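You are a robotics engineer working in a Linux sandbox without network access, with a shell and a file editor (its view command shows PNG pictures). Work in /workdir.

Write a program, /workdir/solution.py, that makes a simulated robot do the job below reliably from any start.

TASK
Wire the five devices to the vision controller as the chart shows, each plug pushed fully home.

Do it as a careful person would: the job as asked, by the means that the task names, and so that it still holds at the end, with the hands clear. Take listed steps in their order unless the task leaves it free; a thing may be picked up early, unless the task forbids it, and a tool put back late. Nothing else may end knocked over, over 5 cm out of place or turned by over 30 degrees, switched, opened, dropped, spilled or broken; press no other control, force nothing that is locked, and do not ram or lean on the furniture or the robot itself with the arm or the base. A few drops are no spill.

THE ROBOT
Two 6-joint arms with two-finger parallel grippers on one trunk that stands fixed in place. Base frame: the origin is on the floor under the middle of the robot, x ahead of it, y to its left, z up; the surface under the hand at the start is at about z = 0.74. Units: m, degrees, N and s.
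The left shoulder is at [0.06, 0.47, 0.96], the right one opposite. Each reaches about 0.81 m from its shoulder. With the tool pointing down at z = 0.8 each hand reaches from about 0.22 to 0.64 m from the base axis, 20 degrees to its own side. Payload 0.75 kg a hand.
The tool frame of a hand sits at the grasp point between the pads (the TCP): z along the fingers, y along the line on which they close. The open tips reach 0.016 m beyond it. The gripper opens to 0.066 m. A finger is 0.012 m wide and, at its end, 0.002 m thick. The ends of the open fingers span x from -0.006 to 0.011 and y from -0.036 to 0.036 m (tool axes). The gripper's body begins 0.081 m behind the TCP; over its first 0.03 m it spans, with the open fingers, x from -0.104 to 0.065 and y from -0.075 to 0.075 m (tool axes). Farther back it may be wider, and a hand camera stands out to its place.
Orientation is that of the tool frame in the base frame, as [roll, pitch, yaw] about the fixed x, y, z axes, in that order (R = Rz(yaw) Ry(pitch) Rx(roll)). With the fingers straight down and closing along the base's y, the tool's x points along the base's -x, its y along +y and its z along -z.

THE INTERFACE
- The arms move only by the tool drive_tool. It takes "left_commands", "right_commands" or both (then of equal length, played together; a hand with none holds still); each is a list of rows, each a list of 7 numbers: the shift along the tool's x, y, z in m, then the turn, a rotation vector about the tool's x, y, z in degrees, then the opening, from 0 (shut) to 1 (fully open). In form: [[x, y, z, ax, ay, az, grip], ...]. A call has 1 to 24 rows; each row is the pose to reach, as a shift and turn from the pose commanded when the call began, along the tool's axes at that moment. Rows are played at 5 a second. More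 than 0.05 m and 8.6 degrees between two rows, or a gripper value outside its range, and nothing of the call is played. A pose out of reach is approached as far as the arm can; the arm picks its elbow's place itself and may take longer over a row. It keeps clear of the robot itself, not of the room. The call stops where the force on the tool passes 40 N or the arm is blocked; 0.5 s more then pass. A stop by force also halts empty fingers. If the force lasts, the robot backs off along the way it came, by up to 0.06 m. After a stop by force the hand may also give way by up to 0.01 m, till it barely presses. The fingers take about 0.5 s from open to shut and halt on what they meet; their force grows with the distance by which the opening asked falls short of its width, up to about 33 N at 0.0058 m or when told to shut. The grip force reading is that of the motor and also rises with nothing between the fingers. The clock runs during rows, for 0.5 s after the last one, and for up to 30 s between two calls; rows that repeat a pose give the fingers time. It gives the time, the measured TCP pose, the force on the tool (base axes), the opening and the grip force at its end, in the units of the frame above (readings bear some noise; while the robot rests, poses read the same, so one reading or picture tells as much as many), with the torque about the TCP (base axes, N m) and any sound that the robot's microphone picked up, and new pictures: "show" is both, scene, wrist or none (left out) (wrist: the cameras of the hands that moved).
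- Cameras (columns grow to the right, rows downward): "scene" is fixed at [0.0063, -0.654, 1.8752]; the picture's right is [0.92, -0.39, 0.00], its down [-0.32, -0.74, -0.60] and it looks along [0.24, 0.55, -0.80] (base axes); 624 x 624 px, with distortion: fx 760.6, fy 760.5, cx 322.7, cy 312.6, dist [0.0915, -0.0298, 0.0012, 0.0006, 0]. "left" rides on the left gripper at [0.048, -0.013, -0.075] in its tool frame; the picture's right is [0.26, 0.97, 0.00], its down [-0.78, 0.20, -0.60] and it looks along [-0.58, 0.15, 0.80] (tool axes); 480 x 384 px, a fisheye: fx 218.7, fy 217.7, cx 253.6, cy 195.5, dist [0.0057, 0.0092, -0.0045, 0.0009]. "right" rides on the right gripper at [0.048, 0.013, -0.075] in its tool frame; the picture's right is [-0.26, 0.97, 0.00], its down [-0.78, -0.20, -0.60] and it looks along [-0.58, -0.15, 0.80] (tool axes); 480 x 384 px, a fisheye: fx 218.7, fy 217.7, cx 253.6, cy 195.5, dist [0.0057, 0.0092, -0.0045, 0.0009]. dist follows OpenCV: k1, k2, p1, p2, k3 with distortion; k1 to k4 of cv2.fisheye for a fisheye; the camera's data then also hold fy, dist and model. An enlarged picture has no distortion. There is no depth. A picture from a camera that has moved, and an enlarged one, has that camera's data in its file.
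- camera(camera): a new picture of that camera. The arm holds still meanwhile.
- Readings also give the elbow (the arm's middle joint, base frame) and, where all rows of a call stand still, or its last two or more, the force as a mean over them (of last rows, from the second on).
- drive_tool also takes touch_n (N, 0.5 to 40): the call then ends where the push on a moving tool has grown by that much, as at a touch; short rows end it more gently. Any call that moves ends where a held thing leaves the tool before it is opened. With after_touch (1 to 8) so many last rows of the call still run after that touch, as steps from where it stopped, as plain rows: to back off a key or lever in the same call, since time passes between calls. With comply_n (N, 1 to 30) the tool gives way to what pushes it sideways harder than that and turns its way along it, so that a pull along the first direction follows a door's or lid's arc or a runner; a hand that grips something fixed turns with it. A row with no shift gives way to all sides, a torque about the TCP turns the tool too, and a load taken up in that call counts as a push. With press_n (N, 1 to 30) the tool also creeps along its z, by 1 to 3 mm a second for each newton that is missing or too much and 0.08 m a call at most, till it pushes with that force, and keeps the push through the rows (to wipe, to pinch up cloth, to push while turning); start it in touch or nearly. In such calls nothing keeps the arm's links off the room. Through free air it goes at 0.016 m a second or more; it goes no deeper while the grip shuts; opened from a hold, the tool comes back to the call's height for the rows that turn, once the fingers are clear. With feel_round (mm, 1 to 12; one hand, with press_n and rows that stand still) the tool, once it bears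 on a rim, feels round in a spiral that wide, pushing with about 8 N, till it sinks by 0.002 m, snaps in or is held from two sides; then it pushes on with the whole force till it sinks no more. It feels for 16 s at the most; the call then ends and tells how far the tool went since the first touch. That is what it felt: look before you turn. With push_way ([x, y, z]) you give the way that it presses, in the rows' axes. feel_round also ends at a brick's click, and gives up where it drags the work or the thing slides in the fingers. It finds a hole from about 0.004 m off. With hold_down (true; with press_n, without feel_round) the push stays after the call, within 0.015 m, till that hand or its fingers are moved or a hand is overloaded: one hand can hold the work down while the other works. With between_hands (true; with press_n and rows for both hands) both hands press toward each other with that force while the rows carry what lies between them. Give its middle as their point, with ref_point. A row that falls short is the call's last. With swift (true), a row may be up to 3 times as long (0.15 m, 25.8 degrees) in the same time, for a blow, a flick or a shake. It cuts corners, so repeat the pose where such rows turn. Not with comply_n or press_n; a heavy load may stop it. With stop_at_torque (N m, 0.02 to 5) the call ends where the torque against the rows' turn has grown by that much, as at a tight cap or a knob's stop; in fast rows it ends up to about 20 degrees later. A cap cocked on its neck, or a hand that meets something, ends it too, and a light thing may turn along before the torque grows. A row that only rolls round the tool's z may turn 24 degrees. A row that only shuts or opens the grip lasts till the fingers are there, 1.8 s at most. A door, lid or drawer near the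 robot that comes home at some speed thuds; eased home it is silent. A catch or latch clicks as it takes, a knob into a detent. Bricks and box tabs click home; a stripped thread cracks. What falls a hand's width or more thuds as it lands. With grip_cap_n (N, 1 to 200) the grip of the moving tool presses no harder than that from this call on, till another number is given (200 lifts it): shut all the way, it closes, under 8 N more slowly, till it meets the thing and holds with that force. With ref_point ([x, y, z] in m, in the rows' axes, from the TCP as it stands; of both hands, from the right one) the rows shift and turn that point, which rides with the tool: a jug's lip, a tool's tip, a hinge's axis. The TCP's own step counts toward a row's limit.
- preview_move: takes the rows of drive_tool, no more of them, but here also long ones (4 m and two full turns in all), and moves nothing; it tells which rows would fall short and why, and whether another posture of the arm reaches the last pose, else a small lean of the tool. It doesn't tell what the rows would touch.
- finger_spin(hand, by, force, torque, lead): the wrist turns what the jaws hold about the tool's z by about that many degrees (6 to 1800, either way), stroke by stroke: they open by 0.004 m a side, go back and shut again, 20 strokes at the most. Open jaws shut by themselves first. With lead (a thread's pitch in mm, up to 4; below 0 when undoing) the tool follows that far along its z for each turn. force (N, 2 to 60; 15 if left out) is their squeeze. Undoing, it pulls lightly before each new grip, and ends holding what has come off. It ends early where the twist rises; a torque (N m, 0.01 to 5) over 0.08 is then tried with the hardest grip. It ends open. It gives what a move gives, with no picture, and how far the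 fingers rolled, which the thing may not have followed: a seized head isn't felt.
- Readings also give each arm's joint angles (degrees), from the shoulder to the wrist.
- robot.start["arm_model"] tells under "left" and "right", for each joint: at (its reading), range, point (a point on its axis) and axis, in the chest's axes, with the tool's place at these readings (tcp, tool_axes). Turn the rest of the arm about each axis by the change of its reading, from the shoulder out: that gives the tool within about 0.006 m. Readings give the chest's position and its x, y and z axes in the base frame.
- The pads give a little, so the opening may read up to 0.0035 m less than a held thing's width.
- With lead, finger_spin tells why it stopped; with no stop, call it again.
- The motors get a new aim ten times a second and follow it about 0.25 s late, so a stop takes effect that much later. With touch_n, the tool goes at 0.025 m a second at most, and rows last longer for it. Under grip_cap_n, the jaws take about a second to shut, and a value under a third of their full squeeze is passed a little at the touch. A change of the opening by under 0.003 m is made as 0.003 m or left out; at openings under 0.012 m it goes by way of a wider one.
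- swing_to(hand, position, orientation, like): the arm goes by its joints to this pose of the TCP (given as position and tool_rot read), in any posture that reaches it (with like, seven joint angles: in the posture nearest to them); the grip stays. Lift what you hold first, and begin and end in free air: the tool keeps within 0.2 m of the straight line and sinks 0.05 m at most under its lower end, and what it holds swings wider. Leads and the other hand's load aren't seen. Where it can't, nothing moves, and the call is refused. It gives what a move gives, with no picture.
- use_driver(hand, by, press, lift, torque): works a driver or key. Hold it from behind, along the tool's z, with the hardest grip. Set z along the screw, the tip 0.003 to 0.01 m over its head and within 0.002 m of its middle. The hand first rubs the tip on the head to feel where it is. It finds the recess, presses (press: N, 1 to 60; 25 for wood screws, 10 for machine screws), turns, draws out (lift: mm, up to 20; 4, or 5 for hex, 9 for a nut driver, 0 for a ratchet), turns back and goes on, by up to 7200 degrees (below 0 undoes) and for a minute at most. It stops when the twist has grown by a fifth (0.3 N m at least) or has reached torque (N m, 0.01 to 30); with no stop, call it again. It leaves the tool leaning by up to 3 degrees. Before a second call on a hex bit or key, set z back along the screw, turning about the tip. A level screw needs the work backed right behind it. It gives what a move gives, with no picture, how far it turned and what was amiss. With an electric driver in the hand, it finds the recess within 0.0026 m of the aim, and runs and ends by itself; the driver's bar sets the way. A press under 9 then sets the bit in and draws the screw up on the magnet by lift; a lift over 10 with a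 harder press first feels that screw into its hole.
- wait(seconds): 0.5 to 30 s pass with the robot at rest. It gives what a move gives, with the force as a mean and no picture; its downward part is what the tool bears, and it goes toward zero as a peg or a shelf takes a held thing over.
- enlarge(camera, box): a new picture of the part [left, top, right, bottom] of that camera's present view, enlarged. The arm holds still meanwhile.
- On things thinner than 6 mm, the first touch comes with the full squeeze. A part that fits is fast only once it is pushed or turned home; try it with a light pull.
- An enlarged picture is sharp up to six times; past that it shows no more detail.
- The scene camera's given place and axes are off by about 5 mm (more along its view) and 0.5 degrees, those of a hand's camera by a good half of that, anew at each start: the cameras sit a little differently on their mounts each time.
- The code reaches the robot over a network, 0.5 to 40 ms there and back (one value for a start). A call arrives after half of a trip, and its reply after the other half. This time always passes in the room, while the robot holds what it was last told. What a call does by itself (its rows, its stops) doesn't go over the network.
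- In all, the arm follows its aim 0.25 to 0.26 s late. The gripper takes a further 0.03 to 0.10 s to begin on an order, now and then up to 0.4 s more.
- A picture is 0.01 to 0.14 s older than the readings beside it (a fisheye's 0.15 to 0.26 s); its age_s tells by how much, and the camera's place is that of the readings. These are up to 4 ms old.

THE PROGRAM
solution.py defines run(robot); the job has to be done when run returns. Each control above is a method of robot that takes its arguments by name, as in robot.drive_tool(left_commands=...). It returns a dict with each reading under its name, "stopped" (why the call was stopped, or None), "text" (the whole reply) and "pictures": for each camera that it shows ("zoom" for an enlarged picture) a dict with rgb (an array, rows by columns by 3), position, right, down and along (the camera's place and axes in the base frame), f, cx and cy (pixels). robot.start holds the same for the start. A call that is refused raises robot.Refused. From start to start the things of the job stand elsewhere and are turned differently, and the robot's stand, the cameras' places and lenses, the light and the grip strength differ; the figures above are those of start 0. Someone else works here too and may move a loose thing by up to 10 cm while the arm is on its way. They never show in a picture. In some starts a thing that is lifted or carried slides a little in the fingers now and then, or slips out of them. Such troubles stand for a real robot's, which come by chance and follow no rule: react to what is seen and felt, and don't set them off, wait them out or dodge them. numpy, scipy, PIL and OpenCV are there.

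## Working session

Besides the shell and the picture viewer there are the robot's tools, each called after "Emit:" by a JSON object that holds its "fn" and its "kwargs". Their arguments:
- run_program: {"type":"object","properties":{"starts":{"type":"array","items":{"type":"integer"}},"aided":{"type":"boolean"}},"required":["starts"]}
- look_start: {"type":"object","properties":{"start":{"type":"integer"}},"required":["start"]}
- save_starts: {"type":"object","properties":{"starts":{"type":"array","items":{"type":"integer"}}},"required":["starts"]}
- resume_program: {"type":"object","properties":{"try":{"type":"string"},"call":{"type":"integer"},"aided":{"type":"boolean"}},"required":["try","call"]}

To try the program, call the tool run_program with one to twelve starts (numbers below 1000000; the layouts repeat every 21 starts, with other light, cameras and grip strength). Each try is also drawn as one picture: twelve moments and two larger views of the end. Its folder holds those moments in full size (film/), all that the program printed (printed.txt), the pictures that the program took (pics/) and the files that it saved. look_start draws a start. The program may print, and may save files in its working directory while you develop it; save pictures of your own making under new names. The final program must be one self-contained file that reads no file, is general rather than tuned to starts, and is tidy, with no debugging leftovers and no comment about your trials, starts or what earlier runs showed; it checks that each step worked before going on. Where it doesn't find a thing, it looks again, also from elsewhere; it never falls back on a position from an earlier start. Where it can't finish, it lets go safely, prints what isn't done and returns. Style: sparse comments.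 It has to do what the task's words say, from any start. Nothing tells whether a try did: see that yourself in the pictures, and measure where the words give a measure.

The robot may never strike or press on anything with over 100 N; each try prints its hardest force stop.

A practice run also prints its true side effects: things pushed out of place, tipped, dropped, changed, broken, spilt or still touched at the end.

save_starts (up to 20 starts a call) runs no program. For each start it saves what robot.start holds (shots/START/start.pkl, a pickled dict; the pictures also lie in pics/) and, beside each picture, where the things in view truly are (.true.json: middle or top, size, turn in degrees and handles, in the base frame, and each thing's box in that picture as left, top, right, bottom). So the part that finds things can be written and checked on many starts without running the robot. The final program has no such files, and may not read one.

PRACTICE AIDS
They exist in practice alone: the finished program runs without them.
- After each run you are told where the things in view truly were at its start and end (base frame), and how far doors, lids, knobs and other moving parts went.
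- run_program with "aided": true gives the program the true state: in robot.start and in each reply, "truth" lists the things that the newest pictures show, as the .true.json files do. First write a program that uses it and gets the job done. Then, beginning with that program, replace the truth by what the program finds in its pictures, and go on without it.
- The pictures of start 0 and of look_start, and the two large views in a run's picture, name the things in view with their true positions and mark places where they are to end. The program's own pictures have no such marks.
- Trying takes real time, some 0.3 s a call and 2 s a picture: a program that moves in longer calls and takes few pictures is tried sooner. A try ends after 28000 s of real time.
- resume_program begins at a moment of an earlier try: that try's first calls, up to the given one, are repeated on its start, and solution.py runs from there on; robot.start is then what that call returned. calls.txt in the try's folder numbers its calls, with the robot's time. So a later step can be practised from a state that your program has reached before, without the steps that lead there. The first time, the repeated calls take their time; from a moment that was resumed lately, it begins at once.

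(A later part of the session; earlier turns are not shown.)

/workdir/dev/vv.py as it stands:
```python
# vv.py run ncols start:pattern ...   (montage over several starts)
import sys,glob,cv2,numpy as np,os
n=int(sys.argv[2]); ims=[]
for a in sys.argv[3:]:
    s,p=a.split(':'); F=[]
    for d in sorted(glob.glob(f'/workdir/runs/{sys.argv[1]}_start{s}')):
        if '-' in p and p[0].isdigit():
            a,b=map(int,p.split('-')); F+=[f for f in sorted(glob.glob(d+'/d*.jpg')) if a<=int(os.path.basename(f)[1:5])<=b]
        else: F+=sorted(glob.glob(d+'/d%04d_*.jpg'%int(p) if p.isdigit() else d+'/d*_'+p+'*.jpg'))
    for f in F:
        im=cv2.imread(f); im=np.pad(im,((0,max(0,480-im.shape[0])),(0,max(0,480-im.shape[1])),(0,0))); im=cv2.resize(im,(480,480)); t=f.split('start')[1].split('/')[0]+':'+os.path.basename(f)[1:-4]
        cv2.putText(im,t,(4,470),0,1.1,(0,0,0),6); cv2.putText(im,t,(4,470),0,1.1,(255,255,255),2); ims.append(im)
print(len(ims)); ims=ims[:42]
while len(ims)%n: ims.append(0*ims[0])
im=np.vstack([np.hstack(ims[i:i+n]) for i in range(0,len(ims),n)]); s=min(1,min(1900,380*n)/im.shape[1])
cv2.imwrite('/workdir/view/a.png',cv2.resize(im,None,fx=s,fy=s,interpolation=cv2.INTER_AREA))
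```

```bash
cd /workdir; awk '$1>=535' runs/027_start32/log.txt | cut -c1-160; echo; awk '$1>=150 && $1<=160' runs/027_start32/log.txt | cut -c1-160; grep -h "^[0-9]* gap" runs/027_start*/log.txt | awk '{print $4, $5}' | tr -d '[' | awk '$1>0.45{printf "%s ", $2}'
```

```text
536 gap 20 0.949 [-0.3 0.2 0.1 -2.1 0.9 -2.2]
540 gap 6 0.923 [-1.1 -0.2 -0.2 0.2 -0.2 2.2]
544 push 6 [7.5 -0.2 -0.7 -0.0 0.2 -0.1] [-11.3 -1.0 2.8]
545 push 10 [8.1 -0.3 -0.7 0.1 0.4 0.1] [-13.1 -0.4 1.9]
546 push 13 [8.4 -0.6 -0.6 -0.0 0.4 0.0] [-17.7 -0.9 2.6]
547 relax [8.3 -0.3 -0.6] [-4.9 0.3 0.7]
550 gap 5 0.867 [-0.0 -0.0 -0.1 0.7 0.1 0.5]
552 gap 5 0.981 [-0.5 -0.0 -0.0 0.8 -0.2 -1.2]
554 gap 4 0.86 [-1.2 -0.3 -0.0 -0.1 2.1 2.2]
558 push 6 [8.1 0.9 -1.2 -0.2 0.3 0.2] [-3.8 3.8 -2.7]
559 push 10 [8.5 0.5 -1.0 -0.1 0.3 0.3] [-6.6 5.5 -4.7]
560 push 13 [9.1 -0.3 -1.0 0.1 0.2 -0.2] [-13.5 1.5 0.3]
561 relax [9.1 0.1 -1.1] [-4.7 3.4 1.6]
564 gap 8 0.689 [-0.8 -0.3 -0.1 -0.0 -0.9 2.3]
566 gap 9 0.769 [-0.7 0.2 0.1 0.5 3.5 0.5]
570 push 6 [7.6 -1.5 -2.7 -0.7 0.7 -0.2] [-16.5 -9.9 4.3]
571 push 10 [7.8 -1.8 -2.5 -0.6 0.7 -0.1] [-9.8 3.7 -2.5]
572 push 13 [8.0 -2.2 -2.4 -0.6 0.7 -0.2] [-11.7 6.2 -4.8]
573 relax [7.7 -1.4 -2.2] [-4.8 2.5 -2.2]
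576 gap 16 0.72 [-1.2 0.3 0.1 1.3 1.4 -1.8]
580 push 6 [7.8 -0.9 -0.2 -0.3 0.7 -0.1] [-14.0 -7.6 0.9]
581 push 10 [8.8 -0.7 -0.6 0.0 0.4 -0.4] [-13.8 -1.5 6.7]
582 push 13 [8.8 -1.0 -0.4 -0.0 0.5 -0.2] [-16.8 -1.3 0.4]
583 push 16 [8.8 -1.1 -0.6 0.0 0.6 -0.2] [-24.0 -6.6 3.3]
584 relax [8.8 -0.3 -0.4] [-6.2 0.7 -0.9]
587 gap 13 0.633 [-0.2 -0.1 -0.0 1.7 0.9 1.7]
589 gap 14 0.998 [-0.2 0.1 0.2 -0.1 -1.2 -0.4]
593 gap 11 0.803 [-1.4 0.0 0.2 0.2 -1.7 -0.9]
597 push 6 [9.1 0.9 -1.1 0.5 0.3 0.3] [-15.2 9.0 3.3]
598 push 10 [9.4 1.6 -0.9 0.3 0.3 0.2] [-10.4 -4.5 -1.6]
599 push 13 [9.5 2.0 -1.2 0.5 0.6 0.4] [-25.8 12.3 6.6]
600 relax [9.1 1.3 -0.9] [-5.0 -1.1 -2.3]
603 gap 21 0.877 [-0.2 0.2 0.2 0.1 1.0 -2.9]
605 gap 17 0.964 [-0.2 0.2 0.1 -1.8 1.0 -2.0]
607 gap 5 0.992 [-0.2 -0.2 0.4 0.0 -1.0 -0.2]
609 gap 5 0.857 [-0.8 0.1 0.1 0.3 -0.7 -1.6]
613 push 6 [8.5 0.1 -2.2 0.1 0.6 0.1] [-17.9 4.6 4.1]
614 push 10 [8.6 0.4 -1.8 0.1 0.6 0.5] [-11.2 -1.2 -6.9]
615 push 13 [8.7 0.6 -1.6 0.2 0.5 0.3] [-13.7 -2.1 -6.2]
616 relax [8.6 0.1 -1.9] [-2.3 -1.6 1.2]
619 gap 4 0.865 [0.4 0.1 0.1 -0.0 0.1 -1.9]
621 gap 4 0.686 [0.6 0.0 -0.1 -0.9 -0.7 0.2]
623 SEATED 10 {'green': 0, 'red': 0, 'yellow': 0, 'white': 0, 'blue': 0}
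623 CHECKPOINT end
625 END real 3.06e+03 cpu 188

150 touch [-0.5 0.3 -0.4 -0.3 0.5 0.0] F [-10.6 -10.0 3.6] w 16.8
151 touch [-0.4 0.1 -0.5 -0.3 0.6 0.0] F [-15.1 -11.3 6.5] w 16.8
152 felt [4.0 -1.4 -0.5 -0.7 2.0 0.5] F [-16.0 -5.9 1.4] w 16.8
153 anchored [3.9 -0.9 -0.4 -0.7 2.0 0.4] F [-5.9 -5.5 1.7] w 16.8
154 HEARD snap
154 push 6 [7.3 -1.1 -0.5 0.0 0.5 -0.4] [-12.0 -3.9 2.7]
155 relax [7.5 -1.0 -0.4] [-5.0 -0.6 0.0]
158 gap 20 0.979 [-0.8 -0.3 0.1 1.9 1.6 4.2]
158 CHECKPOINT red
-0.2 -0.6 0.1 0.0 0.0 -0.2 0.1 0.1 0.4 0.0 -0.4 -0.3 -0.4 -0.7 -0.4 -0.2 -0.2 -0.0 -0.2 -0.5 0.3 -0.2 -0.4 -2.5 -0.2 -0.1 0.5 -0.4 -0.0 -0.1 0.0 -0.2 0.2 -1.6 -0.4 -0.3 -0.7 -0.2 -0.3 -0.1 -0.1 -0.6 0.0 -0.1 0.2 -0.3 -0.2 -0.5 0.4 -6.7 0.3 -0.0 -0.5 -0.5 0.2 -0.4 -0.5 0.1 0.2 0.2 0.0 0.5 -0.6 0.1 -0.7 -0.4 -0.1 -0.5 -0.1 -0.7 -0.1 -0.2 0.1 -0.2 0.6 -0.1 -0.5 0.2 0.1 -0.1 -0.9 -0.2 -0.1 0.6 0.2 -0.9 0.1 -0.4 -0.2 -1.0 -0.3 -0.1 -0.2 -0.2 -0.2 0.0 0.3 -0.2 -0.6 0.3 0.4 -0.3 0.1 0.1 0.1 0.2 0.3 0.0 -0.5 -0.2 -0.7 -0.3 -0.1 -0.3 -0.3 -0.1 0.1 0.3 -0.2 -0.8 -1.0 -0.4 -0.5 -1.0 -0.0 0.1 0.7 -0.3 -1.1 -0.0 -0.5 -1.2 -0.8 -0.7 -1.2 -0.2 -0.2 -1.4 -0.2 -0.2 -0.2 -0.8 0.4 0.6 -0.2 -0.3 -0.2 0.4 -0.5 -0.3 -0.1 -0.3 0.0 -3.7 -0.3 -0.3 -0.1 -0.1 0.2 0.2 -0.8 0.3 0.2 0.2 -1.2 -0.2 -0.3 -0.2 -0.0 0.1 0.9 -0.5 -0.2 -0.3 0.4 -0.1 -0.4 -0.2 -0.0 0.0 -0.2 -0.5 -0.5 -0.0 0.3 -0.2 -0.3 0.5 -0.2 -0.1 -0.1 0.2 0.4 -0.1 -0.3 -2.6 -0.5 -0.3 -0.4 -0.1 -0.1 -0.4 0.2 -0.2 -0.8 -0.0 -0.3 -0.4 -0.1 -0.0 -0.5 0.2 -0.5 -0.9 -0.9 -0.8 -0.3 0.1 0.2 0.3 -0.1 0.1 -0.3 0.5 0.4 -0.2 -0.7 -0.4 0.2 -0.5 -0.4 -0.4 0.2 -0.2 -0.5 0.5 -0.1 -0.1 -4.3 0.2 -0.1 0.1 -0.0 0.5 -4.5 -4.2 -4.7 -3.8 0.0 -0.2 -0.0 0.2 -3.7 -2.7 -2.8 
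```

```bash
cd /workdir; cat dev/rec.py dev/show_calls.py; sed -n '560,640p' runs/027_start32/calls.txt | cut -c1-150; ls runs/027_start32 | grep -v "^ck\|^d0\|^t0\|^k0"; ls runs/027_start32/film
```

```text
import pickle,numpy as np
class Rec:
    def __init__(s,robot):
        s.r=robot; s.start=robot.start; s.Refused=robot.Refused; s.log=[]; s.n=0
    def __getattr__(s,name):
        f=getattr(s.r,name)
        def g(**kw):
            r=f(**kw); s.n+=1
            s.log.append((s.n,name,kw,{k:v for k,v in r.items() if k!='pictures'},list(r.get('pictures') or {})))
            return r
        return g
    def save(s): pickle.dump(s.log,open('log.pkl','wb'))
# show_calls.py run a b : replies of calls
from util import *
C=calls(sys.argv[1])
for n in range(int(sys.argv[2]),int(sys.argv[3])+1):
    if n not in C: continue
    l=C[n]; r=l[3]
    if 'left_position' in r:
        h='left' if 'left_commands' in l[2] or l[2].get('hand')=='left' else 'right'
        rows=l[2].get(h+'_commands')
        print(n,l[1],h,len(rows) if rows is not None else '',r[h+'_position'],r[h+'_tool_rot'],'F',r[h+'_contact_force'],'w',r[h+'_width'],r[h+'_joint angles'],r.get('stopped'),r.get('heard'))
        if len(sys.argv)>4 and rows is not None: print(np.array(rows)*[1000,1000,1000,1,1,1,1])
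560 1024.6 s drive_tool
561 1026.2 s drive_tool
562 1027.5 s drive_tool
563 1029.1 s drive_tool
564 1030.0 s enlarge
565 1032.2 s drive_tool
566 1032.5 s enlarge
567 1034.9 s drive_tool
568 1036.5 s drive_tool
569 1042.8 s drive_tool
570 1044.4 s drive_tool
571 1046.0 s drive_tool
572 1047.4 s drive_tool
573 1049.3 s drive_tool
574 1050.7 s drive_tool
575 1052.5 s drive_tool
576 1052.8 s enlarge
577 1055.1 s drive_tool
578 1056.7 s drive_tool
579 1058.4 s drive_tool
580 1060.0 s drive_tool
581 1061.4 s drive_tool
582 1062.8 s drive_tool
583 1064.1 s drive_tool
584 1065.9 s drive_tool
585 1067.4 s drive_tool
586 1069.0 s drive_tool
587 1069.3 s enlarge
588 1071.4 s drive_tool
589 1071.7 s enlarge
590 1075.6 s drive_tool
591 1076.8 s drive_tool
592 1080.3 s drive_tool
593 1080.6 s enlarge
594 1082.6 s drive_tool
595 1084.3 s drive_tool
596 1086.3 s drive_tool
597 1088.1 s drive_tool
598 1089.7 s drive_tool
599 1091.2 s drive_tool
600 1093.1 s drive_tool
601 1094.3 s drive_tool
602 1096.1 s drive_tool
603 1096.5 s enlarge
604 1099.1 s drive_tool
605 1099.4 s enlarge
606 1102.0 s drive_tool
607 1102.3 s enlarge
608 1104.4 s drive_tool
609 1104.7 s enlarge
610 1106.7 s drive_tool
611 1108.3 s drive_tool
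612 1110.3 s drive_tool
613 1111.8 s drive_tool
614 1113.2 s drive_tool
615 1114.5 s drive_tool
616 1115.9 s drive_tool
617 1117.3 s drive_tool
618 1119.0 s drive_tool
619 1119.3 s enlarge
620 1121.4 s drive_tool
621 1121.7 s enlarge
622 1126.2 s drive_tool
623 1127.4 s drive_tool
624 1127.7 s enlarge
625 1128.2 s enlarge
calls.txt
film
film.png
log.pkl
log.txt
pics
printed.txt
solution.py
00_0s.png
01_41s.png
02_87s.png
03_114s.png
04_160s.png
05_230s.png
06_360s.png
07_506s.png
08_711s.png
09_836s.png
10_976s.png
11_1128s.png
```

```bash
cd /workdir/dev; python3 show_calls.py 027_start32 565 625 | cut -c1-200; cd ..; python3 dev/vv.py 027 4 32:564-603; grep -n "def calls" -A8 dev/util.py
```

```text
565 drive_tool right 3 [0.4793, -0.0504, 0.8388] [-178.5, 32.5, -174.2] F [-4.7, -7.2, 1.4] w 0.0265 [53.0, 43.2, 0.0, 72.6, -34.1, 47.3, 67.4] None None
567 drive_tool right 3 [0.489, -0.0485, 0.8192] [-178.7, 32.3, -174.8] F [-5.9, -5.9, 1.9] w 0.0265 [52.3, 46.5, 0.0, 70.3, -34.3, 46.3, 67.8] None None
568 drive_tool right 4 [0.4897, -0.0506, 0.8026] [-178.3, 32.5, -174.8] F [-0.3, 0.3, 3.2] w 0.0265 [52.2, 48.2, 0.0, 70.7, -35.8, 44.9, 69.7] None None
569 drive_tool right 3 [0.4888, -0.0507, 0.8] [-178.3, 32.5, -174.7] F [-0.9, 0.6, 3.8] w 0.0189 [52.2, 48.3, 0.0, 71.0, -36.0, 44.5, 69.9] None None
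570 drive_tool right 4 [0.4893, -0.0511, 0.8002] [-177.7, 31.8, -174.5] F [-16.5, -9.9, 4.3] w 0.0189 [52.1, 48.6, 0.0, 70.0, -34.9, 45.7, 68.6] None None
571 drive_tool right 4 [0.4895, -0.0514, 0.8004] [-177.8, 31.8, -174.5] F [-9.8, 3.7, -2.5] w 0.0189 [52.1, 48.6, 0.0, 70.1, -35.0, 45.6, 68.6] None None
572 drive_tool right 3 [0.4897, -0.0518, 0.8005] [-177.7, 31.8, -174.5] F [-11.7, 6.2, -4.8] w 0.0189 [52.1, 48.5, 0.0, 70.2, -35.0, 45.6, 68.6] None None
573 drive_tool right 5 [0.4894, -0.051, 0.8007] [-177.9, 31.8, -174.7] F [-4.8, 2.5, -2.2] w 0.0189 [52.1, 48.6, 0.0, 70.0, -34.8, 45.6, 68.6] None None
574 drive_tool right 2 [0.4938, -0.0552, 0.8008] [-177.9, 31.9, -175.2] F [-2.7, 0.8, -1.3] w 0.0279 [51.5, 48.5, 0.0, 70.0, -34.9, 45.6, 68.6] None None
575 drive_tool right 4 [0.4879, -0.0563, 0.8422] [-177.7, 32.0, -175.3] F [5.9, 8.0, -3.1] w 0.0279 [52.1, 43.8, 0.0, 70.6, -33.2, 49.5, 66.4] None None
577 drive_tool right 4 [0.4895, -0.0518, 0.8164] [-178.1, 32.2, -174.6] F [-1.3, -1.2, 2.8] w 0.0279 [52.1, 46.6, 0.0, 70.6, -34.5, 46.3, 67.8] None None
578 drive_tool right 4 [0.4895, -0.0501, 0.8006] [-178.7, 32.3, -174.6] F [1.6, 0.3, 2.0] w 0.0279 [52.1, 48.2, 0.0, 71.0, -35.4, 44.2, 69.3] None None
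579 drive_tool right 3 [0.4895, -0.0503, 0.8003] [-178.7, 32.3, -174.6] F [-1.0, 0.4, 4.9] w 0.017 [52.1, 48.2, 0.0, 71.0, -35.4, 44.1, 69.3] None None
580 drive_tool right 4 [0.4899, -0.0511, 0.8007] [-178.2, 31.6, -174.4] F [-14.0, -7.6, 0.9] w 0.0168 [51.9, 48.5, 0.0, 70.1, -34.4, 45.2, 67.9] None None
581 drive_tool right 3 [0.4908, -0.0508, 0.8002] [-178.6, 31.9, -174.9] F [-13.8, -1.5, 6.7] w 0.0168 [51.9, 48.5, 0.0, 70.3, -34.7, 44.7, 68.6] None None
582 drive_tool right 3 [0.4908, -0.0512, 0.8004] [-178.5, 31.8, -174.7] F [-16.8, -1.3, 0.4] w 0.0168 [51.8, 48.4, 0.0, 70.3, -34.5, 44.8, 68.2] None None
583 drive_tool right 2 [0.4909, -0.0513, 0.8003] [-178.6, 31.7, -174.7] F [-24.0, -6.6, 3.3] w 0.0168 [51.8, 48.4, 0.0, 70.3, -34.4, 44.8, 68.1] None None
584 drive_tool right 5 [0.4909, -0.0505, 0.8005] [-178.6, 31.6, -174.8] F [-6.2, 0.7, -0.9] w 0.0168 [51.8, 48.5, 0.0, 70.0, -34.2, 44.9, 68.1] None None
585 drive_tool right 2 [0.4959, -0.0552, 0.8007] [-178.6, 31.7, -175.2] F [-0.7, 3.0, -2.5] w 0.0272 [51.1, 48.5, 0.0, 70.0, -34.2, 44.8, 67.8] None None
586 drive_tool right 4 [0.489, -0.055, 0.8436] [-178.3, 31.8, -175.2] F [5.3, 7.6, -3.5] w 0.0269 [51.8, 43.6, 0.0, 70.5, -32.4, 49.1, 65.4] None None
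588 drive_tool right 3 [0.4814, -0.0073, 0.8413] [-178.6, 32.7, -175.0] F [-6.4, -9.2, 0.1] w 0.0219 [55.6, 50.8, 0.0, 57.4, -31.7, 55.2, 65.6] None None
590 drive_tool right 11 [0.3354, -0.2216, 1.1728] [-178.6, 2.7, -163.3] F [4.2, 3.4, 3.9] w 0.0219 [43.4, 5.7, 0.0, 60.8, -2.7, 111.7, 25.7] None None
591 drive_tool right 1 [0.3345, -0.2224, 1.1728] [-178.5, 2.5, -163.3] F [2.9, 1.7, 1.1] w 0.0 [43.4, 5.7, 0.0, 60.8, -2.7, 111.9, 25.7] None None
592 drive_tool left 13 [0.4764, 0.0138, 0.8259] [-178.4, 28.9, 179.0] F [-4.3, 5.5, 2.3] w 0.0219 [54.5, 50.6, 0.0, 59.6, -27.5, 53.7, 66.4] None None
594 drive_tool left 3 [0.4894, 0.0144, 0.8108] [-177.6, 29.5, 179.3] F [-6.1, 6.5, 2.1] w 0.0219 [53.4, 53.1, 0.0, 57.9, -27.8, 51.6, 66.2] None None
595 drive_tool left 4 [0.4893, 0.0146, 0.7956] [-177.1, 29.9, 179.5] F [1.1, -1.1, 2.7] w 0.0219 [53.4, 54.2, 0.0, 59.1, -29.0, 49.1, 67.9] None None
596 drive_tool left 3 [0.4891, 0.0151, 0.7948] [-177.3, 29.8, 179.4] F [-2.7, 2.2, 4.8] w 0.0117 [53.4, 54.2, 0.0, 59.2, -29.0, 49.1, 67.9] None None
597 drive_tool left 4 [0.49, 0.0156, 0.7946] [-177.8, 29.6, 179.4] F [-15.2, 9.0, 3.3] w 0.0116 [53.3, 54.6, 0.0, 58.3, -28.7, 50.1, 67.4] None None
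598 drive_tool left 4 [0.4903, 0.0164, 0.7948] [-177.6, 29.6, 179.4] F [-10.4, -4.5, -1.6] w 0.0116 [53.2, 54.5, 0.0, 58.6, -28.7, 49.8, 67.4] None None
599 drive_tool left 3 [0.4905, 0.0167, 0.7946] [-177.8, 29.3, 179.5] F [-25.8, 12.3, 6.6] w 0.0116 [53.2, 54.6, 0.0, 58.2, -28.4, 50.2, 67.2] None None
600 drive_tool left 5 [0.4902, 0.016, 0.7951] [-178.0, 29.0, 179.2] F [-5.0, -1.1, -2.3] w 0.0116 [53.2, 54.8, 0.0, 57.6, -27.9, 50.8, 66.5] None None
601 drive_tool left 2 [0.498, 0.0205, 0.7964] [-177.8, 29.6, 179.9] F [1.2, -7.7, -0.2] w 0.0218 [52.4, 54.8, 0.0, 57.6, -28.5, 50.3, 66.8] None None
602 drive_tool left 4 [0.4885, 0.0201, 0.8386] [-178.3, 29.7, 179.4] F [7.4, -10.0, -3.1] w 0.0216 [53.3, 49.9, 0.0, 58.7, -27.5, 54.3, 65.1] None None
604 drive_tool left 6 [0.4791, 0.0555, 0.8333] [-177.6, 29.7, 179.5] F [-3.4, 2.7, 1.5] w 0.0247 [51.6, 42.8, 0.0, 73.5, -29.8, 46.2, 68.0] None None
606 drive_tool left 5 [0.4849, 0.1835, 0.8362] [-177.7, 25.4, 179.7] F [6.4, -5.1, -3.0] w 0.0216 [39.3, 28.9, 0.0, 97.4, -24.7, 34.7, 56.6] None None
608 drive_tool left 4 [0.489, 0.2721, 0.8358] [-177.6, 21.4, -180.0] F [6.5, -3.7, -2.5] w 0.0216 [28.0, 23.1, 0.0, 106.5, -15.0, 31.2, 39.0] None None
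610 drive_tool left 4 [0.4935, 0.2744, 0.8152] [-178.4, 20.9, 179.6] F [-5.5, 2.2, 2.6] w 0.0216 [27.6, 26.3, 0.0, 105.8, -16.1, 29.5, 39.6] None None
611 drive_tool left 4 [0.4941, 0.2758, 0.7988] [-178.0, 21.3, 179.5] F [1.4, -0.3, 2.4] w 0.0216 [27.3, 28.2, 0.0, 106.7, -17.5, 26.2, 40.8] None None
612 drive_tool left 3 [0.4923, 0.2768, 0.7968] [-178.4, 20.8, 179.5] F [-2.7, 1.2, 1.6] w 0.0117 [27.3, 28.4, 0.0, 106.7, -17.4, 26.7, 40.8] None None
613 drive_tool left 3 [0.4936, 0.2766, 0.7968] [-178.2, 20.7, 179.8] F [-17.9, 4.6, 4.1] w 0.0116 [27.2, 28.5, 0.0, 106.3, -17.1, 26.9, 40.6] None None
614 drive_tool left 3 [0.4936, 0.2766, 0.7972] [-178.2, 20.7, -179.8] F [-11.2, -1.2, -6.9] w 0.0116 [27.3, 28.5, 0.0, 106.3, -17.4, 27.0, 41.5] None None
615 drive_tool left 2 [0.4937, 0.2769, 0.7973] [-178.3, 20.8, 180.0] F [-13.7, -2.1, -6.2] w 0.0116 [27.3, 28.5, 0.0, 106.3, -17.4, 27.0, 41.2] None None
616 drive_tool left 3 [0.4936, 0.2763, 0.797] [-178.2, 20.8, -179.8] F [-2.3, -1.6, 1.2] w 0.0116 [27.3, 28.5, 0.0, 106.3, -17.5, 26.9, 41.5] None None
617 drive_tool left 2 [0.4965, 0.2809, 0.7975] [-178.2, 21.2, -179.3] F [0.7, -0.8, -1.8] w 0.0218 [26.8, 28.5, 0.0, 106.3, -18.0, 26.6, 41.9] None None
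618 drive_tool left 4 [0.4921, 0.2799, 0.8412] [-178.1, 21.5, -179.1] F [2.6, -1.0, -4.4] w 0.0216 [27.2, 22.5, 0.0, 106.2, -15.5, 32.4, 39.5] None None
620 drive_tool left 4 [0.4883, 0.3651, 0.8348] [-178.0, 21.6, -179.9] F [6.0, -3.0, -4.5] w 0.0243 [15.4, 18.2, 0.0, 115.2, -8.7, 25.5, 22.2] None None
622 drive_tool left 15 [0.3318, 0.2082, 1.1697] [-177.7, 1.5, 162.5] F [1.2, -0.8, -3.7] w 0.0247 [43.2, 6.6, 0.0, 60.2, 1.6, 110.9, 26.2] None None
623 drive_tool left 1 [0.3311, 0.2079, 1.1706] [-177.4, 1.5, 162.4] F [3.0, -2.7, 1.1] w 0.0 [43.1, 6.5, 0.0, 60.2, 1.8, 110.9, 26.2] None None
7
24:def calls(run): return {l[0]:l for l in pickle.load(open(rundir(run)+'/log.pkl','rb'))}
25-def picture(run,call):
26-    d=rundir(run); F=[f for f in sorted(glob.glob(d+'/pics/*.png'),key=lambda f:int(os.path.basename(f).split('_')[0]))]
27-    ns=[n for n,l in calls(run).items() for _ in l[4]]; f=F[len(F)-len(ns):][ns.index(call)]
28-    j=json.load(open(f[:-3]+'json')); j['rgb']=cv2.imread(f)[...,::-1]; return Picture(j)
29-def ckbefore(run,n): return max(c for c in (int(f[-8:-4]) for f in glob.glob(rundir(run)+'/ck*.pkl')) if c<=n)
30-def at_call(run,n,C=None):
31-    """job, arm and picture as they were at this enlarge call"""
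32-    job=restore(None,rundir(run)+'/ck%04d.pkl'%ckbefore(run,n)); C=C or calls(run)
```

View /workdir/view/a.png

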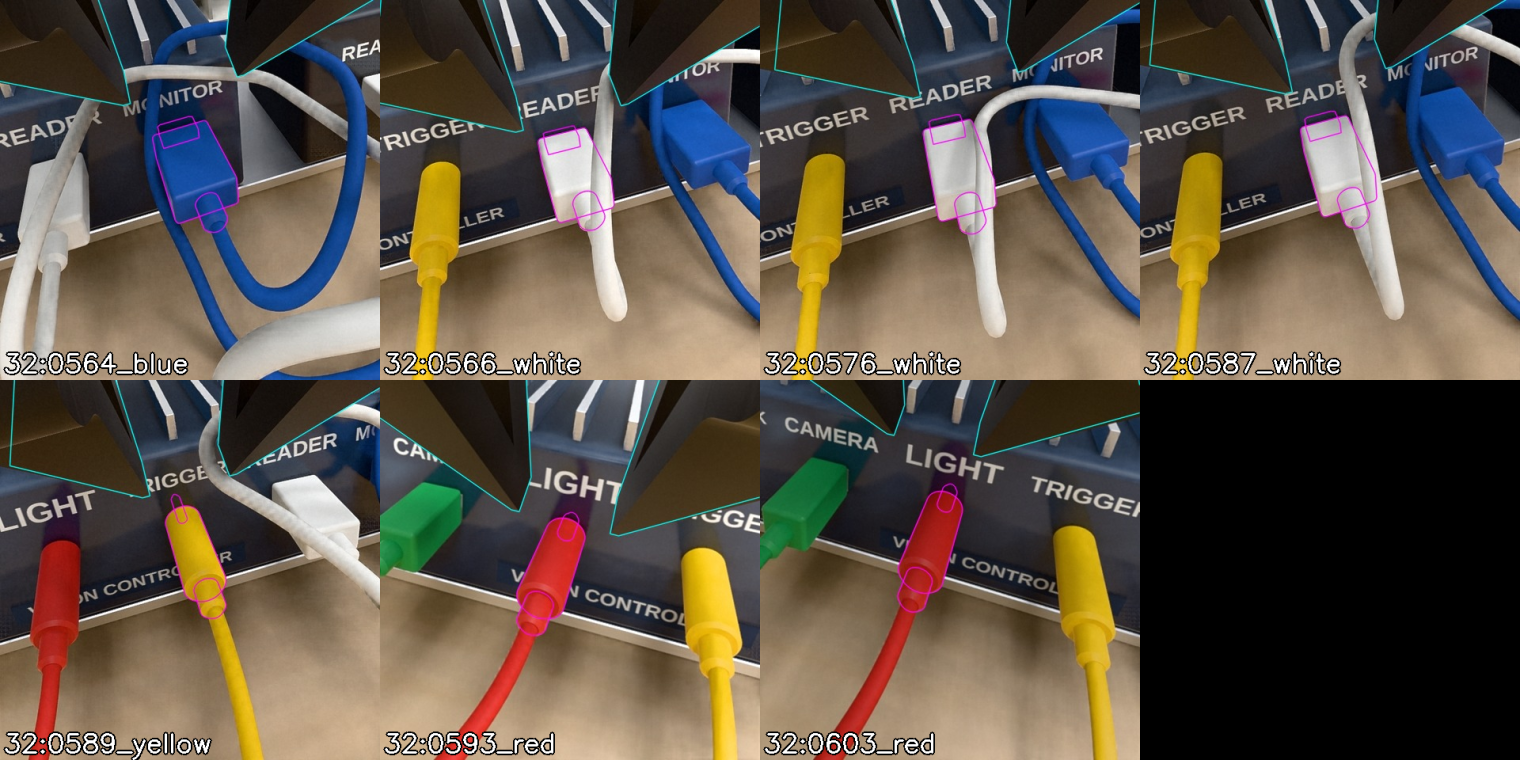

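```bash
cd /workdir; awk '$1>=91 && $1<=115' runs/027_start38/log.txt | cut -c1-170; echo; awk '$1>=815 && $1<=850' runs/027_start38/log.txt | cut -c1-170; grep -h "^[0-9]* offered" runs/02[2-7]_start*/log.txt | cut -c1-100; cat dev/util.py dev/t22.py dev/t34.py
```

```text
91 ends white 0.70 (True, '[444.2 -160.4 -20.0]', 31)
91 errands (-0.066, 0.0) 4.3p
91 PLUG white right -0.066 [447.9 -157.2 -12.6] (0.023, 0.004) [30.0 0.0 -0.0 -77.0]
93 lying [0.47, 0.93] 0.93 [448.3 -156.6 747.7 103.2 8.7 -12.6]
93 hindrance 0.023 0.0163
95 lying [0.32, 0.72] 0.715 [447.0 -156.2 748.3 103.0 10.5 -12.9]
96 down [0.1 -1.8 -0.5] [-2.6 -3.8 2.4]
97 grip 10.8
97 inhand 90
100 meet [390.0 -60.0 890.0 180.0 0.0 30.0] [-90.0 -40.7 -180.0] 90 10.8
104 offered 0.4 0.442 [-6.9 8.8 1.8 -7.2 4.8 0.2]
106 offered 0.402 0.402 [3.9 0.4 1.0 -0.6 1.7 0.2]
113 lay [398.7 -165.5 768.5 180.0 40.7 154.3] 10.8
115 CHECKPOINT white

815 ends white
815 errands
815 NO PLAN
819 gap 6 0.804 [-0.3 -0.0 0.1 1.7 0.9 -0.4]
821 gap 5 0.917 [-2.6 1.1 0.1 -0.6 -0.8 -14.8]
824 HEARD pop
825 push 6 [15.9 -11.1 -1.3 -0.2 0.0 -1.0] [-3.5 -1.2 -5.4]
826 relax [16.1 -10.9 -1.3] [-6.5 0.3 1.9]
829 gap 8 0.196 [-2.1 -0.8 0.1 0.9 -0.1 13.3]
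831 gap 8 0.211 [-2.0 -0.8 0.0 1.4 -0.3 4.0]
833 gap 8 0.225 [-2.3 -0.7 -0.0 0.6 2.8 0.5]
835 gap 13 0.793 [-0.5 0.1 -0.0 0.9 -1.2 -2.5]
837 gap 20 0.95 [-0.3 0.1 0.4 -0.1 -0.6 -0.4]
841 gap 17 0.841 [-0.4 -0.1 0.2 -0.0 -0.7 0.6]
843 gap 18 0.959 [-0.1 0.0 0.1 -1.6 0.5 -1.9]
845 gap 5 0.969 [-0.1 -0.5 0.3 0.2 -1.2 1.8]
847 gap 4 0.847 [-0.4 0.2 0.2 0.1 1.2 -2.9]
849 gap 5 0.924 [0.2 -0.1 -0.2 -0.9 0.7 1.0]
686 offered 0.397 0.892 [5.4 1.0 3.9 1.3 -0.7 2.0]
688 offered 0.976 0.976 [-1.7 0.8 1.5 -0.7 0.6 0.3]
316 offered 0.91 0.91 [-2.3 1.7 2.5 3.7 1.7 1.2]
318 offered 0.611 0.611 [1.4 -0.2 0.3 -0.3 0.2 0.9]
330 offered 0.968 0.968 [3.7 1.1 2.8 -0.4 0.6 2.0]
332 offered 0.943 0.943 [0.4 0.1 -0.3 0.3 -1.0 0.1]
324 offered 0.781 0.815 [-2.4 -0.4 2.3 -0.3 0.2 -1.5]
326 offered 0.773 0.888 [2.3 -0.5 0.1 0.7 -0.9 5.8]
336 offered 0.91 0.91 [-0.1 1.8 4.3 0.4 -0.8 -0.6]
338 offered 0.824 0.824 [-0.2 -0.1 1.2 -1.2 -1.5 -0.0]
407 offered 0.933 0.933 [2.0 -3.5 0.7 14.1 3.3 3.2]
409 offered 0.737 0.898 [0.8 -4.0 0.4 63.0 -3.4 -1.9]
416 offered 0.78 0.855 [0.6 -9.2 0.8 10.5 3.1 -0.2]
418 offered 0.793 0.963 [1.2 -3.5 -0.0 13.5 -0.1 3.6]
104 offered 0.4 0.442 [-6.9 8.8 1.8 -7.2 4.8 0.2]
106 offered 0.402 0.402 [3.9 0.4 1.0 -0.6 1.7 0.2]
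444 offered 0.935 0.935 [3.5 1.1 4.0 -0.0 0.6 4.0]
446 offered 0.998 0.998 [-1.2 0.9 1.2 0.7 -0.3 0.3]
381 offered 0.972 0.972 [-1.5 2.6 1.8 -0.6 0.3 -3.9]
383 offered 0.908 0.908 [-0.6 -0.6 0.0 -0.5 0.4 -0.1]
538 offered 0.662 0.708 [-4.1 8.6 -2.1 18.6 -1.6 3.6]
540 offered 0.97 0.97 [-1.7 -5.1 3.0 9.9 -2.2 -3.6]
551 offered 0.912 0.912 [2.8 2.0 0.4 0.9 0.7 -0.5]
553 offered 0.894 0.894 [-0.6 -0.2 0.1 -1.1 1.2 0.3]
import sys; sys.path.insert(0,'/workdir/dev')
import pickle,time
from sol import *
np.set_printoptions(precision=2,suppress=True,linewidth=200)
U=np.repeat([1000,1/DEG],3)
def overlay(pic,T,solids,col=(255,0,255),im=None,s=1):
    if im is None: im=cv2.resize(pic.rgb,None,fx=s,fy=s,interpolation=cv2.INTER_CUBIC)
    for S in solids:
        uv=hull(pic,T,S)[1]; cv2.polylines(im,[np.int32(((uv+0.5)*s-0.5)*16)],True,col,1,cv2.LINE_AA,4)
    return im
def montage(ims,n,path='/workdir/view/a.png',w=None,rot=True):
    h0=max(i.shape[0] for i in ims); w0=max(i.shape[1] for i in ims)
    ims=[np.pad(i[::-1,::-1] if rot else i,((0,h0-i.shape[0]),(0,w0-i.shape[1]),(0,0))) for i in ims]
    while len(ims)%n: ims.append(0*ims[0])
    im=np.vstack([np.hstack(ims[i:i+n]) for i in range(0,len(ims),n)])
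    if w: im=cv2.resize(im,None,fx=w/im.shape[1],fy=w/im.shape[1],interpolation=cv2.INTER_AREA)
    cv2.imwrite(path,im[...,::-1])
def rd_pose(r,h): return frame(Rotation.from_euler('xyz',r[h+'_tool_rot'],degrees=True).as_matrix(),r[h+'_position'])
import json,glob
def load(run,n):
    f=glob.glob(f'/workdir/runs/{run}/pics/{n:03d}_*.png')[0]; d=json.load(open(f[:-3]+'json')); d['rgb']=cv2.imread(f)[...,::-1]
    return Picture(d)
def rundir(run): return sorted(glob.glob(f'/workdir/runs/{run}*'))[0]
def calls(run): return {l[0]:l for l in pickle.load(open(rundir(run)+'/log.pkl','rb'))}
def picture(run,call):
    d=rundir(run); F=[f for f in sorted(glob.glob(d+'/pics/*.png'),key=lambda f:int(os.path.basename(f).split('_')[0]))]
    ns=[n for n,l in calls(run).items() for _ in l[4]]; f=F[len(F)-len(ns):][ns.index(call)]
    j=json.load(open(f[:-3]+'json')); j['rgb']=cv2.imread(f)[...,::-1]; return Picture(j)
def ckbefore(run,n): return max(c for c in (int(f[-8:-4]) for f in glob.glob(rundir(run)+'/ck*.pkl')) if c<=n)
def at_call(run,n,C=None):
    """job, arm and picture as they were at this enlarge call"""
    job=restore(None,rundir(run)+'/ck%04d.pkl'%ckbefore(run,n)); C=C or calls(run)
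    pic=picture(run,n); arm=job.arms[C[n][2]['camera']]; arm.fix=np.eye(4); arm.parked=False
    last=max(m for m in C if m<n and 'left_position' in C[m][3]); arm.note(C[last][3]); arm.reading(pic.pose@inv(arm.rated_mount))
    return job,arm,pic
from replay import *
import sol,re
def stop(*a,**k): raise Stop
for a in sys.argv[2:]:
    s,n=a.split(':'); run=sys.argv[1]+'_start'+s; ck=ckbefore(run,int(n))
    col=[l.split()[2] for l in open(rundir(run)+'/log.txt') if l.startswith('%d CHECKPOINT'%ck)][0]
    job=setup(run,ck); job.pick=stop; t=time.time(); L=[]
    sol.log=lambda *a:L.append(' '.join(map(fmt,a)))
    try: job.step(KINDS[col])
    except Stop: pass
    print(a,'%.0fs'%(time.time()-t),' || '.join(re.sub(r'(-?\d{2,})\.\d+',r'\1',l) for l in L if l.split()[0] in('PLUG','MOVE','NO','errands')))
from replay import *
import sol,re
for a in sys.argv[2:]:
    s,n=a.split(':'); run=sys.argv[1]+'_start'+s; ck=ckbefore(run,int(n))
    col=[l.split()[2] for l in open(rundir(run)+'/log.txt') if l.startswith('%d CHECKPOINT'%ck)][0]
    job=setup(run,ck); t=time.time()
    def pick(arm,handle,pitch,lean):
        print((job.find_cord if handle.shape is CORD else job.find_plug)(arm,handle,pitch,lean)); raise Stop
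    job.pick=pick
    try: job.step(KINDS[col])
    except Stop: pass
    print(a,'%.0fs'%(time.time()-t))
```

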